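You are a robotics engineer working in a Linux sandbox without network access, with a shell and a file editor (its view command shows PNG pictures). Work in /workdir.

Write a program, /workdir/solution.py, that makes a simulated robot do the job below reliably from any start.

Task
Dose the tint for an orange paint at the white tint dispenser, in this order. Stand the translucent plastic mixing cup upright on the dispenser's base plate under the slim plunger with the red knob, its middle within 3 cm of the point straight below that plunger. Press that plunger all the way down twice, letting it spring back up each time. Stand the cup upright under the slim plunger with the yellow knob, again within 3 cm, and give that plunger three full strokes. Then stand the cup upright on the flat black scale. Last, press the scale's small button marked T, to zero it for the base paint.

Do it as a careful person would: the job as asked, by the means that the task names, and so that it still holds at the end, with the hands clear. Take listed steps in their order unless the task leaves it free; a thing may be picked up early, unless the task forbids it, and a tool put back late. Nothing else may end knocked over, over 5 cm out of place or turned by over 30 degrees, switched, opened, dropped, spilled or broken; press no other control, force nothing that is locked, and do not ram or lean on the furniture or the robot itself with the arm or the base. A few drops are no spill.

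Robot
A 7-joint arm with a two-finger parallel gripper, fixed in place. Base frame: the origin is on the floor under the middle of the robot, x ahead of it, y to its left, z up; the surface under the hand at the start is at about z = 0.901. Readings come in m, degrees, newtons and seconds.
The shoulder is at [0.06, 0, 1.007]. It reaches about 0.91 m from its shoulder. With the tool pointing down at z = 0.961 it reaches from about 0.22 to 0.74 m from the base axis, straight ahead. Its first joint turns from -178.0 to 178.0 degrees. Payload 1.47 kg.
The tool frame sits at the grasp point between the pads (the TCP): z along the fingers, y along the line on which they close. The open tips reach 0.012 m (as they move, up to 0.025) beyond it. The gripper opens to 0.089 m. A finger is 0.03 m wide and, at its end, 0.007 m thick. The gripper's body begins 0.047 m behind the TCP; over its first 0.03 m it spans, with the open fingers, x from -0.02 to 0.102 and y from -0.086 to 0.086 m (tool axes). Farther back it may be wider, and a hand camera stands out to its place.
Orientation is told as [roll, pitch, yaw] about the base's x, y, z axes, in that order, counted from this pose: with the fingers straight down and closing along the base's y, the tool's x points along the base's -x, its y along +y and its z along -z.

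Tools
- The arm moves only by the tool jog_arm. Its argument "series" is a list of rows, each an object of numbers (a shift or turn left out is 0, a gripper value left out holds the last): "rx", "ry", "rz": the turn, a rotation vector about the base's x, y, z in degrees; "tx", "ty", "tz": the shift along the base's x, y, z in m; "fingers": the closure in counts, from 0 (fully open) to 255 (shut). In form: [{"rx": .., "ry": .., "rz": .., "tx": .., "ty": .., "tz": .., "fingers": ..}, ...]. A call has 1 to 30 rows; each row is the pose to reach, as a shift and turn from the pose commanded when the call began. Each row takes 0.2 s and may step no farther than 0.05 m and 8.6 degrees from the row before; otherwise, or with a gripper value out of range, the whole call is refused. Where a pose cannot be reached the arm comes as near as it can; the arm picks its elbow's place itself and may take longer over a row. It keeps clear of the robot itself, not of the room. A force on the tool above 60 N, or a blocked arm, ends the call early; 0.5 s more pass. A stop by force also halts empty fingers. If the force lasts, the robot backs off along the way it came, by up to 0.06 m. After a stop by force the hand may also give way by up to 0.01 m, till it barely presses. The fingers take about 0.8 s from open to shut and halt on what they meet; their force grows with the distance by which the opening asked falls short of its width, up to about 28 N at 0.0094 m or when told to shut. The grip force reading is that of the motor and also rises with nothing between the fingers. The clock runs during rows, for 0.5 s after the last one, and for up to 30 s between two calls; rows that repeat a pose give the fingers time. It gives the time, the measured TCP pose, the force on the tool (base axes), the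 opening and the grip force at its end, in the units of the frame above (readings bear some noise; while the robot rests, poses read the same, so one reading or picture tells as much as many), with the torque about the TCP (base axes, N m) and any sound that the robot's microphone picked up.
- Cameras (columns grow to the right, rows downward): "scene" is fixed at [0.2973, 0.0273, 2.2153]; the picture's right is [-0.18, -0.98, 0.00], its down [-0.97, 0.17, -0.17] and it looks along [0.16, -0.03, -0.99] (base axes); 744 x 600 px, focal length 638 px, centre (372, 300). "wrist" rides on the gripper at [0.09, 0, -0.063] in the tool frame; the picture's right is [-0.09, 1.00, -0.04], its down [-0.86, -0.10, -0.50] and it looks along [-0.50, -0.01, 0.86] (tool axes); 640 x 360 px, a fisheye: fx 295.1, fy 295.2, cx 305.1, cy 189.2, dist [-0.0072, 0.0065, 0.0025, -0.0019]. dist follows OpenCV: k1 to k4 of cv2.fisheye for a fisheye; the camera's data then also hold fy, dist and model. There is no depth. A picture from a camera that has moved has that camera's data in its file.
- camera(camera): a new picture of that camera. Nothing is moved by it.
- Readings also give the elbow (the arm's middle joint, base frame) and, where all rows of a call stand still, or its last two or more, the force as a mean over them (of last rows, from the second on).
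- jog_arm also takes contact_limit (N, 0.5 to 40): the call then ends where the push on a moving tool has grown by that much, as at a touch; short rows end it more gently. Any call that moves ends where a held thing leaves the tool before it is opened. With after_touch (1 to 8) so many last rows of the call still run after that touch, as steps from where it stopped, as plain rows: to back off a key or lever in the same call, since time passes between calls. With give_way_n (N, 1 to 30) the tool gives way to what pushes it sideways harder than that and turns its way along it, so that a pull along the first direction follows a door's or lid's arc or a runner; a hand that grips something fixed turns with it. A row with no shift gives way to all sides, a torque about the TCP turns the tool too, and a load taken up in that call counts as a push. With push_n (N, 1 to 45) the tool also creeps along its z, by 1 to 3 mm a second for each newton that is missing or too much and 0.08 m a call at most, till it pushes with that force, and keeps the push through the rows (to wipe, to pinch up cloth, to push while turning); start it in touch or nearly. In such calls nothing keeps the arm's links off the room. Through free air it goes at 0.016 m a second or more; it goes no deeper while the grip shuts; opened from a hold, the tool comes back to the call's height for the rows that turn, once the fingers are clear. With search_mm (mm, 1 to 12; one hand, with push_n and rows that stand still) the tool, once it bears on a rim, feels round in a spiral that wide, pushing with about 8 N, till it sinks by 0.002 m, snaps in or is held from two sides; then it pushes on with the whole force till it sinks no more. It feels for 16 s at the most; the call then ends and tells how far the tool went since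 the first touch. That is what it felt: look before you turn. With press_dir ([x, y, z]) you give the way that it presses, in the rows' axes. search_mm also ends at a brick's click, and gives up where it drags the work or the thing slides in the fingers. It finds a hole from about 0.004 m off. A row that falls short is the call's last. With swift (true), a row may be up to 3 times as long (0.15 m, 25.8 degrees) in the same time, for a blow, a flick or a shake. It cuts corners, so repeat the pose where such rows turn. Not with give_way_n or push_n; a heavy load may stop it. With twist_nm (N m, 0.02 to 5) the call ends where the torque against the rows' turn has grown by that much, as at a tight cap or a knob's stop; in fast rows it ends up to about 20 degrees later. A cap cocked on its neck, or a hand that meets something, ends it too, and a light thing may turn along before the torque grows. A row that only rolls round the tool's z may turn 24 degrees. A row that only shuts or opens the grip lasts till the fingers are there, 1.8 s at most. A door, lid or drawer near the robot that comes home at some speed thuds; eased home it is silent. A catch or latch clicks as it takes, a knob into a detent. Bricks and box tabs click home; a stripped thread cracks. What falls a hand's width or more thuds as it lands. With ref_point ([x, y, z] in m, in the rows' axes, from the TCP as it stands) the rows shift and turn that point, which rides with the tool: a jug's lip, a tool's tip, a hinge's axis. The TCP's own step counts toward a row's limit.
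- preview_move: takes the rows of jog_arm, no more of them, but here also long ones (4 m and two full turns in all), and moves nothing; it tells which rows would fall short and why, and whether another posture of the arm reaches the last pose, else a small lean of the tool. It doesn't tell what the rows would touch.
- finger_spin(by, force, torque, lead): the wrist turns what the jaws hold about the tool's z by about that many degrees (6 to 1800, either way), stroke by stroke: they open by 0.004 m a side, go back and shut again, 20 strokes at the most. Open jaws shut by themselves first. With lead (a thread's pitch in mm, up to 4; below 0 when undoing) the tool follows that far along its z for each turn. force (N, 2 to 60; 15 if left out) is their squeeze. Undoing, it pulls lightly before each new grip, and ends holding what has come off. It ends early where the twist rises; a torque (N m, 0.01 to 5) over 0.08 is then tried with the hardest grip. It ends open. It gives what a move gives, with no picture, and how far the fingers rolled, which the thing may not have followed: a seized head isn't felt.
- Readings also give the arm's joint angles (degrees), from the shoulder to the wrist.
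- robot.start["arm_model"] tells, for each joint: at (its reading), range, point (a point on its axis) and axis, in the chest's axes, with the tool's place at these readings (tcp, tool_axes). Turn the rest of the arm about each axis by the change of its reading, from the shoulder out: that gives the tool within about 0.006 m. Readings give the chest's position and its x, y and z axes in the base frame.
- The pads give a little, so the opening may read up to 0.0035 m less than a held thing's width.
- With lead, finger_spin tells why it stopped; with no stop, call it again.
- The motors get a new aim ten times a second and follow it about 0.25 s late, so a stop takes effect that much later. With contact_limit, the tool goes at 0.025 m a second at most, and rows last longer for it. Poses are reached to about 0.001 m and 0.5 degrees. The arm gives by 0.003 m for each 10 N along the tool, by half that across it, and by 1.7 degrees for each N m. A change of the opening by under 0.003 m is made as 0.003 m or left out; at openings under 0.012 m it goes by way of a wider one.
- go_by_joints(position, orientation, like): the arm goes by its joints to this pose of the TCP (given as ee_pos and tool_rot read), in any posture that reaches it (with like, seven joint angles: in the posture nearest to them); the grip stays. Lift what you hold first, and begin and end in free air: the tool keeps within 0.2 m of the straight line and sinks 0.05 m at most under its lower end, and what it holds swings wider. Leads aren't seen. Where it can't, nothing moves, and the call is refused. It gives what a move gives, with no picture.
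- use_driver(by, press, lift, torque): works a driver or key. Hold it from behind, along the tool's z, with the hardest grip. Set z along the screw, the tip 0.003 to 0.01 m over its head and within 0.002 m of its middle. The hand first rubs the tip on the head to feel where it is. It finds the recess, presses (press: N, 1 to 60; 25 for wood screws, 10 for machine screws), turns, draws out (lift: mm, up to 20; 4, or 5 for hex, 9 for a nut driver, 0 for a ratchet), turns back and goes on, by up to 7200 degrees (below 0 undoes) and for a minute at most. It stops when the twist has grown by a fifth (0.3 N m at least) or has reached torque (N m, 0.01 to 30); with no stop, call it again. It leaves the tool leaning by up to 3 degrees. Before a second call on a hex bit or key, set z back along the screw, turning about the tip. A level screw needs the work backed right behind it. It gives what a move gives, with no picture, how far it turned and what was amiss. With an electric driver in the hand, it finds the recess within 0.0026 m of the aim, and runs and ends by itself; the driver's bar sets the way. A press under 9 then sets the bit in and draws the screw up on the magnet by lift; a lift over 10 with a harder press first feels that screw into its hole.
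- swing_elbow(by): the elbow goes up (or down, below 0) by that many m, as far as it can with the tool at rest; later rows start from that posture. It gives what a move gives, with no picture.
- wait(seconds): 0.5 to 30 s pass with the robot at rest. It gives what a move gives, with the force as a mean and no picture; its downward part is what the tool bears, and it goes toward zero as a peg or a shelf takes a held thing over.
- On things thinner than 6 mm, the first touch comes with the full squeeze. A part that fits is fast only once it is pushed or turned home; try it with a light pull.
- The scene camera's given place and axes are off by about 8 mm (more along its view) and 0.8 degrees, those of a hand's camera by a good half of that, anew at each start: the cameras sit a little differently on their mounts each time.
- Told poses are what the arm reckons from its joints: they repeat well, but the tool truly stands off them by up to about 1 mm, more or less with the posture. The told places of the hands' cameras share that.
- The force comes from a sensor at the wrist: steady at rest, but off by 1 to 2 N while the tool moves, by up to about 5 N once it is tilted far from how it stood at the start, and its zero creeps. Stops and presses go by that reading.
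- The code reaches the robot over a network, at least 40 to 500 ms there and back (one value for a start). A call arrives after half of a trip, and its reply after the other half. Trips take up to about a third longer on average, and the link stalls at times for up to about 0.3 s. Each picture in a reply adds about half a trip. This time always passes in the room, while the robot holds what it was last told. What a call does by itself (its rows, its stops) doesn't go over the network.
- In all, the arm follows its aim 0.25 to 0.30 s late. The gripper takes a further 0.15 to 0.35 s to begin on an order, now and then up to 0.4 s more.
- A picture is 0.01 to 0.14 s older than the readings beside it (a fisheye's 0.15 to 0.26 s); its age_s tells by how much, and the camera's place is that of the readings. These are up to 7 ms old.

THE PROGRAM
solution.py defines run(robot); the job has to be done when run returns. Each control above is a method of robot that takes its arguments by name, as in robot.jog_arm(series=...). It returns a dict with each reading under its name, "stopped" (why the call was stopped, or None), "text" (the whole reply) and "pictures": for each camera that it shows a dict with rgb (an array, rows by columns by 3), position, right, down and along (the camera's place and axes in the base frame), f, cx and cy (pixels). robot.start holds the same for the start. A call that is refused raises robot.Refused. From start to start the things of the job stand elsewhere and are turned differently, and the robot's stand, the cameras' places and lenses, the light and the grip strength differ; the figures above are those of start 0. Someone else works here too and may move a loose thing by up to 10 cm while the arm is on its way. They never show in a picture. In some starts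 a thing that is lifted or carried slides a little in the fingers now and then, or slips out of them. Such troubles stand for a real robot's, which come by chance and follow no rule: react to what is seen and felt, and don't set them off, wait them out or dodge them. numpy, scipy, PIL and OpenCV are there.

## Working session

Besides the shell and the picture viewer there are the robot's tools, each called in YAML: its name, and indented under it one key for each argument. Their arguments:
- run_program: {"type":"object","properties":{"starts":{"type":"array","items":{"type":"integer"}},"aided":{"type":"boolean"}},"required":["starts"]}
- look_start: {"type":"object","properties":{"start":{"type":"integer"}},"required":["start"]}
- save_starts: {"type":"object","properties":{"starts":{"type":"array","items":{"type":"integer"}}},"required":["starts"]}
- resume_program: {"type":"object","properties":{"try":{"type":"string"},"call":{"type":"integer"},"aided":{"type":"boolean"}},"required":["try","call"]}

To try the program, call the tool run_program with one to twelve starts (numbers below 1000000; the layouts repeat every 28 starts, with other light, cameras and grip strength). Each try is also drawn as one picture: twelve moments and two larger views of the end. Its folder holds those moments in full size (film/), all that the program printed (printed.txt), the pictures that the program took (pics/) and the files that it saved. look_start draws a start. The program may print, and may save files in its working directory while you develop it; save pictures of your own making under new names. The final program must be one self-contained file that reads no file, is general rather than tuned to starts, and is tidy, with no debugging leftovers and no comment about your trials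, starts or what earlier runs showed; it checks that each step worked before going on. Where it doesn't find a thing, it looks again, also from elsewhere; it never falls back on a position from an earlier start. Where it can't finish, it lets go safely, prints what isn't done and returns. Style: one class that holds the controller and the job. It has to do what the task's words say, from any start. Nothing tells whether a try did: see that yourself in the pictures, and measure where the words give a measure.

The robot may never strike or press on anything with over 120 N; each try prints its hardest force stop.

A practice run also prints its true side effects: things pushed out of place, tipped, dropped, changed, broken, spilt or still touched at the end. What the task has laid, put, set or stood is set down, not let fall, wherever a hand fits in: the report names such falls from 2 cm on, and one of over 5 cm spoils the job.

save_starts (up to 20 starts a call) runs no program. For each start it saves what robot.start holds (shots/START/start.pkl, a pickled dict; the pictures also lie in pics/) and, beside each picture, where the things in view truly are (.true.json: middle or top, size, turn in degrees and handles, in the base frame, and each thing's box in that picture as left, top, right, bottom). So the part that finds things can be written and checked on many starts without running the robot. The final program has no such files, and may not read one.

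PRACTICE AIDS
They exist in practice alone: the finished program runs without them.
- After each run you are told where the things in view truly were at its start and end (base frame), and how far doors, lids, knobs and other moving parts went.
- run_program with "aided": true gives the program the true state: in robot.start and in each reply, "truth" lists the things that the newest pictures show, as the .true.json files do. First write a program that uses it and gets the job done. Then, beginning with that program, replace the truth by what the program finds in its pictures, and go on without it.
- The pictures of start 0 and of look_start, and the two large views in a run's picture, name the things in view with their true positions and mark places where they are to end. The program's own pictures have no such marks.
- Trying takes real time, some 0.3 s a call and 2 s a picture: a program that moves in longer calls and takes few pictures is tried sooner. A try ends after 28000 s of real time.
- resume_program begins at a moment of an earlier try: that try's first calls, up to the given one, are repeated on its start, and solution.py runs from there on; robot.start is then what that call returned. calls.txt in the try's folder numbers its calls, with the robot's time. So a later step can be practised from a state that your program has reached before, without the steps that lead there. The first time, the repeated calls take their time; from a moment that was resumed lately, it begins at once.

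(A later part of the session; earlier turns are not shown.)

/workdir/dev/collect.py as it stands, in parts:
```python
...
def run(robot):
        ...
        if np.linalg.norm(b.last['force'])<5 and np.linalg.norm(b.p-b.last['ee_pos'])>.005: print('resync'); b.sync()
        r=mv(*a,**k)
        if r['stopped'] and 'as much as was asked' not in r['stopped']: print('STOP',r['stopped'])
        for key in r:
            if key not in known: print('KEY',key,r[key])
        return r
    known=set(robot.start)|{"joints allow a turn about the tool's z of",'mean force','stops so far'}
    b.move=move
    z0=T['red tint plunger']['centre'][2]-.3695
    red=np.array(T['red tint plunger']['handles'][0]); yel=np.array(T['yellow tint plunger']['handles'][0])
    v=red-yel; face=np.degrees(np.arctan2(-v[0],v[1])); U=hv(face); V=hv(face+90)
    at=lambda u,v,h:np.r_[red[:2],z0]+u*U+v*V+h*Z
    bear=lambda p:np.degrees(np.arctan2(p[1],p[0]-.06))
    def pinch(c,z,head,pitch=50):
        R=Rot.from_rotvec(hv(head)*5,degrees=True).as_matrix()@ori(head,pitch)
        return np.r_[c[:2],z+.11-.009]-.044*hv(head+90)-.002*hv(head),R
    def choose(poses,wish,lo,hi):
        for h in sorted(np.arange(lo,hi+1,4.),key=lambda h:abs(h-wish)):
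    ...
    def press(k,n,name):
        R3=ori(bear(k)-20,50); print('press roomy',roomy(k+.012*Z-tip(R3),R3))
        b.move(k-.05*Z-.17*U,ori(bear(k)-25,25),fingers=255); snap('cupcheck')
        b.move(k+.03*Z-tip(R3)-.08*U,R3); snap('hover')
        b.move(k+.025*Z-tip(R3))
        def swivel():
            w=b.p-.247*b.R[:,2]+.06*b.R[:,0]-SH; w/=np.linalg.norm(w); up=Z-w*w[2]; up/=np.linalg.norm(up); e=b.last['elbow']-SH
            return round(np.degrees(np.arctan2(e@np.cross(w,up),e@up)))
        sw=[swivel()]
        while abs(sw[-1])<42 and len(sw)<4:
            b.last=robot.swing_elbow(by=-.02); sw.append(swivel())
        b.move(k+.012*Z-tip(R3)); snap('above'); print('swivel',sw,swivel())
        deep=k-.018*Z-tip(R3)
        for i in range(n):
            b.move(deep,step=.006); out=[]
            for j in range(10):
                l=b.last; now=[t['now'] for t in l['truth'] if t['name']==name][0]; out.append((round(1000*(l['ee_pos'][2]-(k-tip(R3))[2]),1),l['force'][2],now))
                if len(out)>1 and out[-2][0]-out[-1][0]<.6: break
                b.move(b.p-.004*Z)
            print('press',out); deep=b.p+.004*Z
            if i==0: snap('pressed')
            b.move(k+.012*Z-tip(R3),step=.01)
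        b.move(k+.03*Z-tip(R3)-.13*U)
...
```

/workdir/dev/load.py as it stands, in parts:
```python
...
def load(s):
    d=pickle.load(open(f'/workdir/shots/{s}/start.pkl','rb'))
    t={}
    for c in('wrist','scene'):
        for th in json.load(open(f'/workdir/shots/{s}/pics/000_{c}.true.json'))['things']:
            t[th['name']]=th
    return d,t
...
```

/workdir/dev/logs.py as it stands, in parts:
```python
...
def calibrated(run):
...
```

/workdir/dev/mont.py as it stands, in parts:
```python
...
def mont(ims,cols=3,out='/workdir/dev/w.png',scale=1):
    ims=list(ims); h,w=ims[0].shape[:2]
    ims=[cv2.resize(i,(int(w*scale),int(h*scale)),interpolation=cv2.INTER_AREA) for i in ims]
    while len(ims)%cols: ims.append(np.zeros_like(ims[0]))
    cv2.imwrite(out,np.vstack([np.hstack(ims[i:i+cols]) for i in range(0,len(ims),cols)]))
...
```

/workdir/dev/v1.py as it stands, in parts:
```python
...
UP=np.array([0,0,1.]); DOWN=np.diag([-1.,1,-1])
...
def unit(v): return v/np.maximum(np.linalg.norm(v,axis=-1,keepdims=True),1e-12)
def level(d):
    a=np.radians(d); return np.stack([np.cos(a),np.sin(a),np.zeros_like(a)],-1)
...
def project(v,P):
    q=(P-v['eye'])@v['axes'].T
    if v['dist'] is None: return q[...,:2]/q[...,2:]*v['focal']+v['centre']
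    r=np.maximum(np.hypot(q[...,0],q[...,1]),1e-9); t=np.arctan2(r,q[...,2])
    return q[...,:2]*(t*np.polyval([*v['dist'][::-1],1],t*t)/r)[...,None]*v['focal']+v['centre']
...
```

View /workdir/dev/w.png

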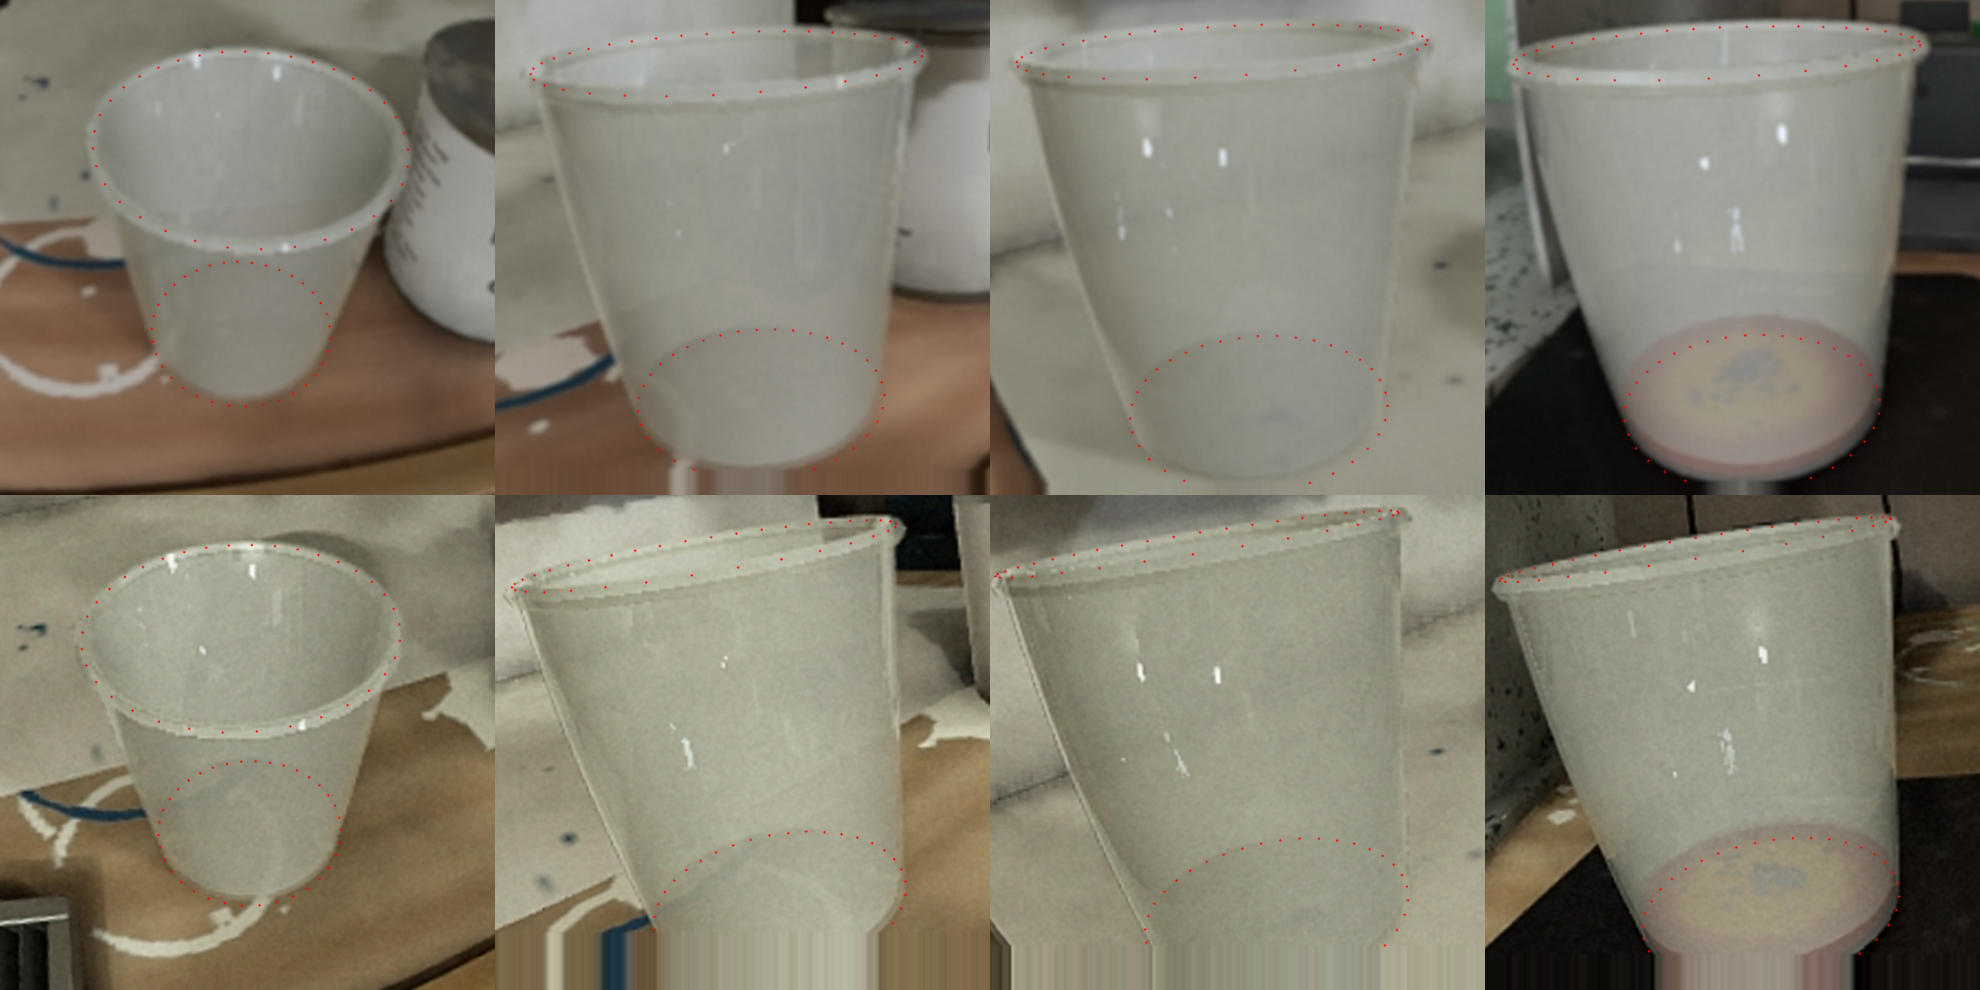

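```bash
cd /workdir/dev && cat > v2.py <<'E'
from v1 import *
PAR=dict(sl=.9,sc=1.5,k1=5,k2=2,eps=3,rb=.0395,rt=.0515,rr=.0525,hr=.109)
def edge_field(rgb):
    r,g,b=np.moveaxis(np.log(rgb.astype(np.float32)+25),-1,0); T=0;E=0
    for ch,s in (((r+g+b)/3,PAR['sl']),(PAR['k1']*(g-r),PAR['sc']),(PAR['k2']*(g-b),PAR['sc'])):
        dy,dx=np.gradient(cv2.GaussianBlur(ch,(0,0),s)); T=T+np.dstack([dy*dy-dx*dx,-2*dx*dy]); E=E+dx*dx+dy*dy
    floor=PAR['eps']*np.percentile(E,15)
    return (T/(E+floor)[...,None]).astype(np.float32)
def sample(im,px): return cv2.remap(im,px.astype(np.float32),None,cv2.INTER_LINEAR)
def cup_lines(v,feet,size=1):
    rb,rt,rr,H=[size*PAR[k] for k in('rb','rt','rr','hr')]
    d=v['eye']-feet; b=np.degrees(np.arctan2(d[:,1],d[:,0]))[:,None]
    half=np.degrees(np.arccos(np.clip((rb+(rt-rb)*d[:,2]/H)/np.hypot(d[:,0],d[:,1]),0,.99)))[:,None]
    s=np.linspace(.03,.93,11)[:,None]; F=feet[:,None]
    return [F+rr*level(b+np.linspace(0,360,29))+H*UP,F+rb*level(b+half*np.linspace(-1,1,9))+.001*UP]+[F+(rb+(rt-rb)*s)*level(b+k*half)+s*H*UP for k in(1,-1)]
def line_score(v,field,line):
    px=project(v,line); t=unit(np.diff(px,axis=1)); f=sample(field,(px[:,1:]+px[:,:-1])/2)
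    return (f[...,0]*(t[...,0]**2-t[...,1]**2)+2*f[...,1]*t[...,0]*t[...,1]).mean(1)
W=np.array([.4,.16,.22,.22])
def cup_parts(v,field,feet,size=1): return np.array([line_score(v,field,l) for l in cup_lines(v,feet,size)])
def cup_score(v,field,feet,size=1): return W@cup_parts(v,field,feet,size)
def grid(*ax): return np.stack(np.meshgrid(*ax,indexing='ij'),-1).reshape(-1,len(ax))
def refine(V,F,p):
    for step in(.002,.001):
        g=p+grid(*[np.arange(-3,4)*step]*2,np.arange(-2,3)*step); s=np.mean([cup_score(v,f,g) for v,f in zip(V,F)],0); p=g[s.argmax()]
    return p,s.max()
E
cat > t6.py <<'E'
from v2 import *; from logs import *; import time,sys
np.set_printoptions(precision=2,suppress=True,linewidth=200)
OUT=[]
for r in RUNS:
    L=calibrated(r); T=L[12]['truth']; red=np.array(T['red tint plunger']['centre'])-[0,0,.3695]; V=unit((red-T['yellow tint plunger']['centre'])*[1,1,0]); U=np.cross(V,UP)
    G=grid(np.arange(-.32,.08,.006),np.arange(-.5,.4,.006),[0.]); G[:,2]=.012*((G[:,0]>-.145)&(G[:,1]<.065)); G=red+G@np.array([U,V,UP])
    for i,e in enumerate(L):
        if e['cam']=='wrist' and e['tag'] in('strip','near','pre','out','cupcheck','scale','tare','held1','held3'):
            v=e['v']; f=edge_field(v['rgb']); fc=cv2.GaussianBlur(f,(0,0),2); ff=cv2.GaussianBlur(f,(0,0),.8)
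            p,s=refine([v],[ff],e['foot'])
            far=(np.linalg.norm((G-e['foot'])[:,:2],axis=1)>.035)&(np.linalg.norm(G+.055*UP-v['eye'],axis=1)>.08)
            sc=cup_score(v,fc,G)*far; q,s2=refine([v],[ff],G[sc.argmax()])
            OUT.append((r,i,e['tag'],s,s2,(p-e['foot'])*1e3,cup_parts(v,ff,p[None])[:,0],cup_parts(v,ff,q[None])[:,0],np.linalg.norm(q-e['foot'])))
pickle.dump(OUT,open('cupout.pkl','wb'))
for tag in('strip','near','pre','out','cupcheck','scale','tare','held1','held3'):
    O=[o for o in OUT if o[2]==tag]; s=np.array([o[3] for o in O]); s2=np.array([o[4] for o in O]); E=np.array([o[5] for o in O])
    print(tag,len(O),'true',np.percentile(s,[0,10,50]),'false',np.percentile(s2,[50,90,100]),'margin',np.percentile(s-s2,[0,10,50]),'xy',np.percentile(np.hypot(E[:,0],E[:,1]),[50,90,100]),'z',np.percentile(E[:,2],[0,50,100]))
    print('     parts min',np.min([o[6] for o in O],0),'false minpart',np.percentile([o[7][[0,2,3]].min() for o in O],[50,90,100]))
E
time python3 t6.py
```

```text
strip 30 true [0.54 0.66 0.75] false [0.62 0.68 0.7 ] margin [-0.05  0.01  0.14] xy [4.24 6.11 8.06] z [-4.  1.  5.]
     parts min [0.63 0.53 0.53 0.  ] false minpart [0.4  0.53 0.65]
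near 20 true [0.67 0.7  0.73] false [0.5  0.61 0.63] margin [0.09 0.13 0.22] xy [2.62 3.64 4.12] z [1. 2. 4.]
     parts min [0.55 0.72 0.56 0.48] false minpart [0.26 0.42 0.51]
pre 51 true [0.49 0.53 0.66] false [0.51 0.6  0.64] margin [-0.11  0.02  0.14] xy [3.   6.   9.43] z [0. 2. 6.]
     parts min [0.33 0.21 0.38 0.47] false minpart [0.2  0.39 0.51]
out 50 true [0.49 0.59 0.65] false [0.48 0.58 0.65] margin [-0.07  0.04  0.17] xy [2.   5.69 7.  ] z [1. 2. 6.]
     parts min [0.38 0.11 0.44 0.58] false minpart [0.14 0.38 0.5 ]
cupcheck 20 true [0.49 0.55 0.63] false [0.59 0.67 0.69] margin [-0.08 -0.04  0.03] xy [1.83 4.33 5.83] z [2. 3. 6.]
     parts min [0.53 0.39 0.48 0.34] false minpart [0.25 0.42 0.51]
scale 20 true [0.25 0.29 0.43] false [0.57 0.62 0.66] margin [-0.34 -0.27 -0.12] xy [4.79 8.28 9.06] z [-4.  1.  5.]
     parts min [ 0.    0.49 -0.    0.37] false minpart [0.33 0.41 0.47]
tare 30 true [0.3  0.36 0.61] false [0.43 0.54 0.6 ] margin [-0.11 -0.04  0.15] xy [3.38 5.75 9.9 ] z [-5.  2.  6.]
     parts min [0.   0.4  0.2  0.68] false minpart [0.28 0.38 0.41]
held1 30 true [0.36 0.46 0.59] false [0.44 0.5  0.59] margin [-0.11  0.04  0.19] xy [1.   2.86 7.  ] z [-2.  3.  4.]
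     parts min [0.2  0.09 0.41 0.52] false minpart [0.04 0.34 0.45]
held3 30 true [0.43 0.49 0.58] false [0.31 0.44 0.57] margin [-0.05  0.09  0.28] xy [1.   3.21 4.24] z [-2.  3.  5.]
     parts min [0.17 0.07 0.49 0.32] false minpart [-0.03  0.21  0.45]
real	0m30.604s
user	0m28.649s
sys	0m1.156s
```

```bash
cd /workdir/dev && cat > cache.py <<'E'
from v2 import *; from logs import *
C={}
for r in RUNS:
    L=calibrated(r); T=L[12]['truth']; red=np.array(T['red tint plunger']['centre'])-[0,0,.3695]; V=unit((red-T['blue tint plunger']['centre'])*[1,1,0]); U=np.cross(V,UP)
    for e in L: del e['pic']
    C[r]=(L,red,np.array([U,V,UP]))
pickle.dump(C,open('cache.pkl','wb'))
E
python3 cache.py; sed -i "s/+.001\*UP\]/+PAR['hb']*UP]/; s/hr=.109)/hr=.109,hb=.001)/" v2.py; cat > t7.py <<'E'
from v2 import *; import pickle
np.set_printoptions(precision=2,suppress=True,linewidth=200)
C=pickle.load(open('cache.pkl','rb'))
E=[e for r in C for e in C[r][0] if e['cam']=='wrist' and e['tag'] in('near','pre','out','cupcheck')]
for e in E: e['f']=cv2.GaussianBlur(edge_field(e['v']['rgb']),(0,0),.8)
g=grid(*[np.arange(-1,2)*.001]*3)
def tot(): return np.mean([cup_score(e['v'],e['f'],e['foot']+g).max() for e in E])
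for it in range(2):
  for k in('hr','rr','rt','rb','hb'):
    c=PAR[k]; xs=c+np.arange(-3,4)*.0007; o=[]
    for x in xs: PAR[k]=x; o.append(tot())
    PAR[k]=xs[np.argmax(o)]; print(k,round(PAR[k],4),np.round(o,3).tolist())
E
python3 t7.py
```

```text
hr 0.1111 [0.553, 0.566, 0.58, 0.594, 0.614, 0.634, 0.644]
rr 0.0525 [0.633, 0.64, 0.644, 0.644, 0.641, 0.637, 0.632]
rt 0.0508 [0.64, 0.646, 0.648, 0.644, 0.631, 0.608, 0.578]
rb 0.0388 [0.643, 0.65, 0.651, 0.648, 0.638, 0.617, 0.586]
hb 0.0017 [0.645, 0.648, 0.65, 0.651, 0.651, 0.651, 0.649]
hr 0.1118 [0.606, 0.623, 0.642, 0.651, 0.654, 0.649, 0.635]
rr 0.0518 [0.645, 0.652, 0.655, 0.654, 0.651, 0.647, 0.639]
rt 0.0508 [0.635, 0.645, 0.651, 0.655, 0.652, 0.642, 0.622]
rb 0.0388 [0.635, 0.647, 0.654, 0.655, 0.651, 0.64, 0.619]
hb 0.0024 [0.648, 0.652, 0.654, 0.655, 0.655, 0.654, 0.652]
```

```bash
cd /workdir/dev && sed -i "s/rb=.0395,rt=.0515,rr=.0525,hr=.109,hb=.001/rb=.039,rt=.051,rr=.052,hr=.1115,hb=.002/" v2.py && cat >> v2.py <<'E'
def tones(rgb):
    r,g,b=np.moveaxis(np.log(rgb.astype(np.float32)+25),-1,0); lum=(r+g+b)/3
    return cv2.GaussianBlur(np.dstack([lum-np.percentile(lum,90),g-r,g-b]),(0,0),1.5)
BODY=grid(np.linspace(-.75,.75,5),np.linspace(.25,1,7))
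def cup_look(v,tn,feet):
    side=unit(np.cross(v['eye']-feet,UP))[:,None]
    P=feet[:,None]+BODY[:,:1]*(.039+.012*BODY[:,1:])*side+BODY[:,1:]*.108*UP
    s=sample(tn,project(v,P)); m=np.median(s,1)
    return m,abs(s-m[:,None]).mean(1)
E
cat > t6.py <<'E'
from v2 import *; import pickle,sys
np.set_printoptions(precision=3,suppress=True,linewidth=200)
C=pickle.load(open('cache.pkl','rb'));OUT=[]
for r,(L,red,A) in C.items():
    G=grid(np.arange(-.32,.08,.006),np.arange(-.5,.4,.006),[0.]); G[:,2]=.012*((G[:,0]>-.145)&(G[:,1]<.065)); G=red+G@A
    for i,e in enumerate(L):
        if e['cam']=='wrist' and e['tag'] in('strip','near','pre','out','cupcheck','held1','held3'):
            v=e['v']; f=edge_field(v['rgb']); fc=cv2.GaussianBlur(f,(0,0),2); ff=cv2.GaussianBlur(f,(0,0),.8); tn=tones(v['rgb'])
            def rec(p,true):
                p,s=refine([v],[ff],p); m,d=cup_look(v,tn,p[None]); OUT.append((r,i,e['tag'],true,np.r_[s,m[0],d[0],cup_parts(v,ff,p[None])[:,0]],(p-red)@A.T,p-e['foot']))
            rec(e['foot'],1)
            far=(np.linalg.norm((G-e['foot'])[:,:2],axis=1)>.035)&(np.linalg.norm(G+.055*UP-v['eye'],axis=1)>.08)
            m,d=cup_look(v,tn,G)
            sc=(cup_score(v,fc,G)-2*np.maximum(d[:,0]-.04,0)-np.maximum(-.35-m[:,0],0))*far
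            for k in range(3):
                q=G[sc.argmax()]; rec(q,0); sc[np.linalg.norm(G-q,axis=1)<.03]=0
pickle.dump(OUT,open('cupout.pkl','wb'))
for tag in('strip','near','pre','out','cupcheck','held1','held3'):
    for t in(1,0):
        X=np.array([o[4][:7] for o in OUT if o[2]==tag and o[3]==t]); print(tag,t,'min',X.min(0),'max',X.max(0))
E
time python3 t6.py
```

```text
strip 1 min [ 0.534 -0.226 -0.122  0.068  0.045  0.006  0.006] max [0.871 0.13  0.037 0.17  0.114 0.025 0.028]
strip 0 min [ 0.141 -0.439 -0.282  0.     0.001  0.     0.001] max [0.644 0.191 0.046 0.415 0.196 0.106 0.091]
near 1 min [ 0.668 -0.241 -0.119  0.057  0.063  0.005  0.01 ] max [0.822 0.017 0.039 0.2   0.1   0.018 0.026]
near 0 min [ 0.11  -0.366 -0.267  0.     0.038  0.     0.   ] max [0.604 0.105 0.044 0.325 0.184 0.061 0.067]
pre 1 min [ 0.488 -0.154 -0.092  0.058  0.026  0.003  0.008] max [0.783 0.004 0.045 0.151 0.063 0.012 0.017]
pre 0 min [ 0.088 -0.396 -0.124  0.     0.     0.     0.   ] max [0.651 0.048 0.047 0.18  0.249 0.027 0.048]
out 1 min [ 0.494 -0.145 -0.091  0.044  0.033  0.002  0.006] max [0.891 0.015 0.048 0.144 0.059 0.012 0.017]
out 0 min [ 0.078 -0.385 -0.119  0.     0.     0.     0.   ] max [0.658 0.131 0.048 0.176 0.253 0.027 0.041]
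cupcheck 1 min [ 0.491 -0.122 -0.086  0.057  0.047  0.003  0.008] max [0.759 0.019 0.046 0.144 0.09  0.017 0.016]
cupcheck 0 min [ 0.101 -0.577 -0.287  0.     0.022  0.003  0.004] max [0.63  0.045 0.037 0.335 0.173 0.035 0.032]
held1 1 min [ 0.346 -0.077 -0.084  0.053  0.04   0.003  0.007] max [ 0.717 -0.01   0.046  0.143  0.067  0.008  0.014]
held1 0 min [ 0.147 -0.465 -0.081  0.     0.     0.     0.   ] max [0.609 0.087 0.047 0.153 0.19  0.013 0.031]
held3 1 min [ 0.43  -0.076 -0.084  0.043  0.039  0.003  0.005] max [ 0.744 -0.01   0.048  0.134  0.068  0.009  0.013]
held3 0 min [ 0.142 -0.574 -0.082  0.     0.     0.     0.   ] max [0.461 0.156 0.048 0.17  0.106 0.017 0.027]
real	0m36.462s
user	0m34.207s
sys	0m2.609s
```

```bash
cd /workdir/dev && cat > t8.py <<'E'
from v2 import *; import pickle,sys; from mont import mont
np.set_printoptions(precision=2,suppress=True,linewidth=200)
C=pickle.load(open('cache.pkl','rb'));OUT=pickle.load(open('cupout.pkl','rb'))
sc=lambda x:x[0]-2*max(x[4]-.1,0)-max(-.25-x[1],0)-5*max(x[5]-.025,0)-5*max(x[6]-.03,0)
F=sorted([o for o in OUT if not o[3]],key=lambda o:-sc(o[4]))[:9]+sorted([o for o in OUT if o[3] and 'held' not in o[2]],key=lambda o:sc(o[4]))[:6]
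ims=[]
for o in F:
    L,red,A=C[o[0]]; v=L[o[1]]['v']; im=v['rgb'].copy()
    for l in cup_lines(v,(red+o[5]@A)[None]):
        for p in project(v,l[0]): cv2.circle(im,tuple(p.round().astype(int)),1,(0,255,0) if o[3] else (255,0,0),-1)
    ims.append(im[::-1,::-1,::-1].copy()); print(o[:4],'%.2f'%sc(o[4]),o[4],o[6])
mont(ims,3,scale=.8)
E
python3 t8.py
```

```text
('013_start125', 25, 'pre', 0) 0.61 [ 0.61 -0.05 -0.08  0.14  0.05  0.01  0.02  0.86  0.31  0.04  0.93] [ 0.07  0.03 -0.  ]
('013_start125', 38, 'pre', 0) 0.59 [ 0.59 -0.06 -0.08  0.13  0.05  0.01  0.02  0.87  0.37  0.03  0.81] [0.07 0.04 0.  ]
('013_start125', 29, 'out', 0) 0.57 [ 0.57 -0.05 -0.08  0.13  0.05  0.01  0.02  0.84  0.35 -0.01  0.83] [ 0.07  0.04 -0.  ]
('013_start125', 25, 'pre', 0) 0.57 [ 0.57 -0.06 -0.08  0.14  0.02  0.    0.01  0.85  0.18  0.79  0.12] [ 0.05 -0.01  0.  ]
('013_start125', 18, 'out', 0) 0.56 [ 0.56 -0.05 -0.08  0.14  0.05  0.01  0.02  0.84  0.15 -0.01  0.93] [ 0.07  0.03 -0.  ]
('013_start125', 18, 'out', 0) 0.56 [ 0.56 -0.05 -0.08  0.14  0.02  0.    0.01  0.87  0.14  0.74  0.13] [ 0.06 -0.01  0.  ]
('013_start125', 38, 'pre', 0) 0.56 [ 0.56 -0.06 -0.08  0.13  0.04  0.01  0.01  0.86  0.19  0.02  0.82] [0.02 0.01 0.  ]
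('013_start36', 10, 'strip', 0) 0.55 [ 0.56 -0.23 -0.21  0.18  0.07  0.03  0.01  0.27  0.81  0.85  0.6 ] [-0.02 -0.26  0.01]
('013_start59', 10, 'strip', 0) 0.54 [ 0.58 -0.29 -0.21  0.26  0.05  0.01  0.01  0.02  0.95  0.97  0.96] [-0.07  0.07 -0.01]
('013_start186', 38, 'pre', 1) 0.49 [ 0.49 -0.01  0.04  0.11  0.04  0.01  0.01  0.48  0.24  0.47  0.69] [-0. -0.  0.]
('013_start59', 20, 'cupcheck', 1) 0.49 [ 0.49 -0.08 -0.03  0.12  0.06  0.    0.01  0.56  0.57  0.47  0.34] [-0.  0.  0.]
('013_start162', 19, 'out', 1) 0.49 [ 0.49 -0.08  0.    0.12  0.05  0.    0.01  0.56  0.12  0.46  0.68] [-0. -0. -0.]
('013_start162', 29, 'out', 1) 0.50 [ 0.5  -0.06  0.    0.12  0.04  0.    0.01  0.51  0.16  0.59  0.64] [ 0. -0. -0.]
('013_start162', 38, 'pre', 1) 0.50 [ 0.5  -0.06  0.    0.12  0.04  0.01  0.01  0.45  0.23  0.67  0.63] [ 0. -0.  0.]
('013_start162', 37, 'pre', 1) 0.50 [ 0.5  -0.11  0.    0.12  0.06  0.01  0.01  0.5   0.2   0.56  0.69] [-0. -0.  0.]
```

View /workdir/dev/w.png

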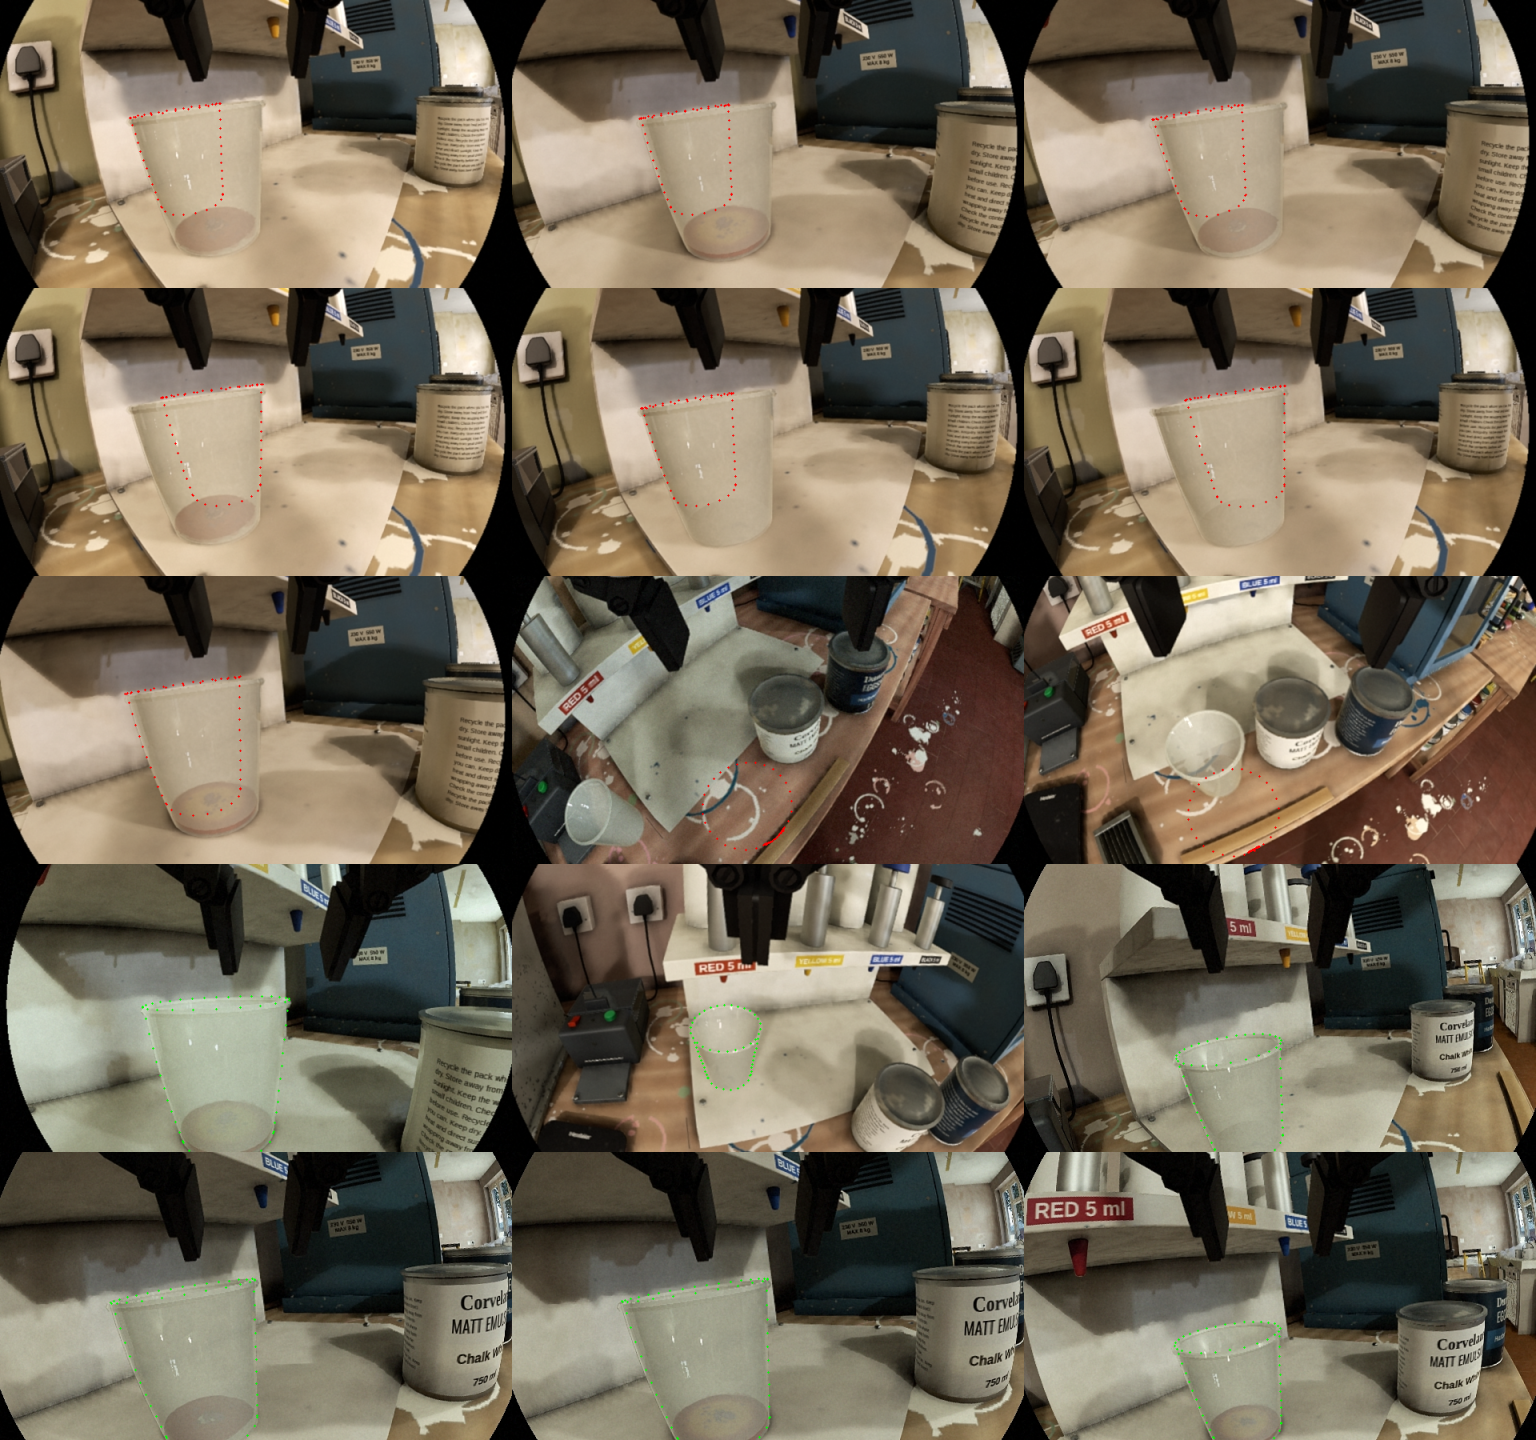

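```bash
cd /workdir/dev && cat >> v2.py <<'E'
W=np.array([.35,.11,.27,.27])
def cup_score(v,field,feet,size=1):
    d=unit(v['eye']-feet)
    return (np.exp(W@np.log(np.maximum(cup_parts(v,field,feet,size),0)+.1))-.1)*np.clip((np.hypot(d[:,0],d[:,1])-.2)/.15,0,1)
def unlike_cup(v,tn,feet):
    m,d=cup_look(v,tn,feet); return np.maximum(d-[.1,.025,.03],0)@[2,4,4]+np.maximum(-.25-m[:,0],0)
E
cat > t9.py <<'E'
from v2 import *; import pickle,sys
np.set_printoptions(precision=2,suppress=True,linewidth=200)
C=pickle.load(open('cache.pkl','rb'));OUT=[]
for r,(L,red,A) in C.items():
    G=grid(np.arange(-.32,.08,.006),np.arange(-.5,.4,.006),[0.]); G[:,2]=.012*((G[:,0]>-.145)&(G[:,1]<.065)); G=red+G@A
    for i,e in enumerate(L):
        if e['cam']=='wrist' and e['tag'] in('strip','near','pre','out','cupcheck','held1','held3'):
            v=e['v']; f=edge_field(v['rgb']); fc=cv2.GaussianBlur(f,(0,0),2); ff=cv2.GaussianBlur(f,(0,0),.8); tn=tones(v['rgb'])
            def rec(p,true):
                p,s=refine([v],[ff],p); s-=unlike_cup(v,tn,p[None])[0]
                if true or np.linalg.norm(p-e['foot'])>.025: OUT.append((r,i,e['tag'],true,s,p,p-e['foot']))
            rec(e['foot'],1)
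            far=(np.linalg.norm((G-e['foot'])[:,:2],axis=1)>.035)&(np.linalg.norm(G+.055*UP-v['eye'],axis=1)>.08)
            sc=(cup_score(v,fc,G)-unlike_cup(v,tn,G))*far
            for k in range(3):
                q=G[sc.argmax()]; rec(q,0); sc[np.linalg.norm(G-q,axis=1)<.03]=0
pickle.dump(OUT,open('cupout.pkl','wb'))
for tag in('strip','near','pre','out','cupcheck','held1','held3'):
    print(tag,'true',np.percentile([o[4] for o in OUT if o[2]==tag and o[3]],[0,10,50]),'false',np.percentile([o[4] for o in OUT if o[2]==tag and not o[3]],[80,95,100]))
E
time python3 t9.py
cat > t10.py <<'E'
from v2 import *; import pickle,sys
np.set_printoptions(precision=3,suppress=True,linewidth=200)
C=pickle.load(open('cache.pkl','rb'));OUT=pickle.load(open('cupout.pkl','rb')); K={}
for o in OUT:
    if o[2] in('near','pre','out','cupcheck'): K.setdefault(o[:2],[]).append(o[5])
g=grid(*[np.arange(-1,2)*.001]*3)
pen={k:unlike_cup(C[k[0]][0][k[1]]['v'],tones(C[k[0]][0][k[1]]['v']['rgb']),np.array(P)) for k,P in K.items()}
def ev():
    T=[];F=[]
    for k,P in K.items():
        v=C[k[0]][0][k[1]]['v']; f=cv2.GaussianBlur(edge_field(v['rgb']),(0,0),.8)
        s=cup_score(v,f,(np.array(P)[:,None]+g).reshape(-1,3)).reshape(len(P),-1).max(1)-pen[k]; T.append(s[0]); F.append(s[1:].max())
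    return np.percentile(T,[0,10,50]),np.percentile(F,[50,90,100]),np.percentile(T,10)/np.percentile(F,90)
print(ev())
for k,xs in dict(sl=[.6,1.2],sc=[1,2],k1=[2.5,8],k2=[1,4],eps=[1,8]).items():
    c=PAR[k]
    for x in xs: PAR[k]=x; print(k,x,ev())
    PAR[k]=c
E
time python3 t10.py
```

```text
strip true [0.35 0.63 0.75] false [0.28 0.38 0.5 ]
near true [0.65 0.69 0.72] false [0.23 0.33 0.38]
pre true [0.49 0.53 0.66] false [0.31 0.4  0.53]
out true [0.49 0.58 0.67] false [0.32 0.38 0.5 ]
cupcheck true [0.47 0.54 0.63] false [0.25 0.31 0.37]
held1 true [0.35 0.51 0.58] false [0.23 0.38 0.53]
held3 true [0.42 0.47 0.59] false [0.21 0.25 0.26]
(array([0.471, 0.543, 0.669]), array([0.29 , 0.365, 0.528]), np.float64(1.488001438061534))
sl 0.6 (array([0.474, 0.532, 0.664]), array([0.276, 0.355, 0.516]), np.float64(1.4991882894130157))
sl 1.2 (array([0.455, 0.546, 0.662]), array([0.293, 0.373, 0.533]), np.float64(1.4641262109304998))
sc 1 (array([0.387, 0.464, 0.613]), array([0.254, 0.329, 0.509]), np.float64(1.4107952654114948))
sc 2 (array([0.486, 0.593, 0.688]), array([0.305, 0.389, 0.547]), np.float64(1.5244774599942381))
k1 2.5 (array([0.475, 0.572, 0.674]), array([0.294, 0.385, 0.555]), np.float64(1.4854037173561025))
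k1 8 (array([0.464, 0.535, 0.659]), array([0.269, 0.356, 0.531]), np.float64(1.5007987803274576))
k2 1 (array([0.477, 0.557, 0.667]), array([0.289, 0.364, 0.533]), np.float64(1.5305737879071377))
k2 4 (array([0.457, 0.535, 0.671]), array([0.282, 0.369, 0.519]), np.float64(1.4503582336323009))
eps 1 (array([0.566, 0.65 , 0.743]), array([0.34 , 0.444, 0.601]), np.float64(1.4642655769120527))
eps 8 (array([0.34 , 0.434, 0.564]), array([0.232, 0.304, 0.459]), np.float64(1.4239036007301307))
real	0m42.751s
user	0m34.988s
sys	0m3.392s

real	0m21.460s
user	0m15.191s
sys	0m5.497s
```

```bash
cd /workdir/dev && sed -i "s/sl=.9,sc=1.5,k1=5,k2=2,eps=3/sl=.8,sc=1.8,k1=5,k2=1.3,eps=2.5/" v2.py && cat > t11.py <<'E'
from v2 import *; import pickle,sys; from mont import mont
np.set_printoptions(precision=4,suppress=True,linewidth=200)
C=pickle.load(open('cache.pkl','rb')); ims=[]; z=[]
for r,(L,red,A) in list(C.items()):
    for tag,k in(('scale',0),('tare',2),('tared',1)):
        e=[e for e in L if e['tag']==tag][k]; S=e['truth']['paint scale']; c=np.array(S['centre'])+.009*UP; y=S['yaw']
        if tag=='scale':
            print((np.array(e['truth']['paint scale tare button']['handles'][0])-c)@np.array([level(y),level(y+90),UP]).T)
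            a,b=np.meshgrid(np.arange(.12,-.12,-.001)[:240],np.arange(.14,-.14,-.001)[:280])
        else: a,b=np.meshgrid(np.arange(.06,-.1,-.0004)[:400],np.arange(-.05,-.12,-.0004)[:175])
        im=sample(e['v']['rgb'],project(e['v'],c+a[...,None]*level(y+90)+b[...,None]*level(y)))
        (ims if tag=='scale' else z).append((255*(im[:,:,::-1]/255)**.7).astype(np.uint8))
mont(ims,5,scale=1.3334); mont(z,4,out='w2.png'); cv2.imwrite('w.png',np.vstack([cv2.imread('w.png'),cv2.imread('w2.png')]))
E
python3 t11.py
```

```text
[ 0.0543 -0.0857  0.003 ]
[ 0.0555 -0.0861  0.002 ]
[ 0.0544 -0.0864  0.003 ]
[ 0.0556 -0.0857  0.002 ]
[ 0.0551 -0.086   0.002 ]
[ 0.0547 -0.0865  0.002 ]
[ 0.0552 -0.0859  0.003 ]
[ 0.0551 -0.0858  0.003 ]
[ 0.055  -0.0854  0.003 ]
[ 0.0547 -0.0861  0.002 ]
```

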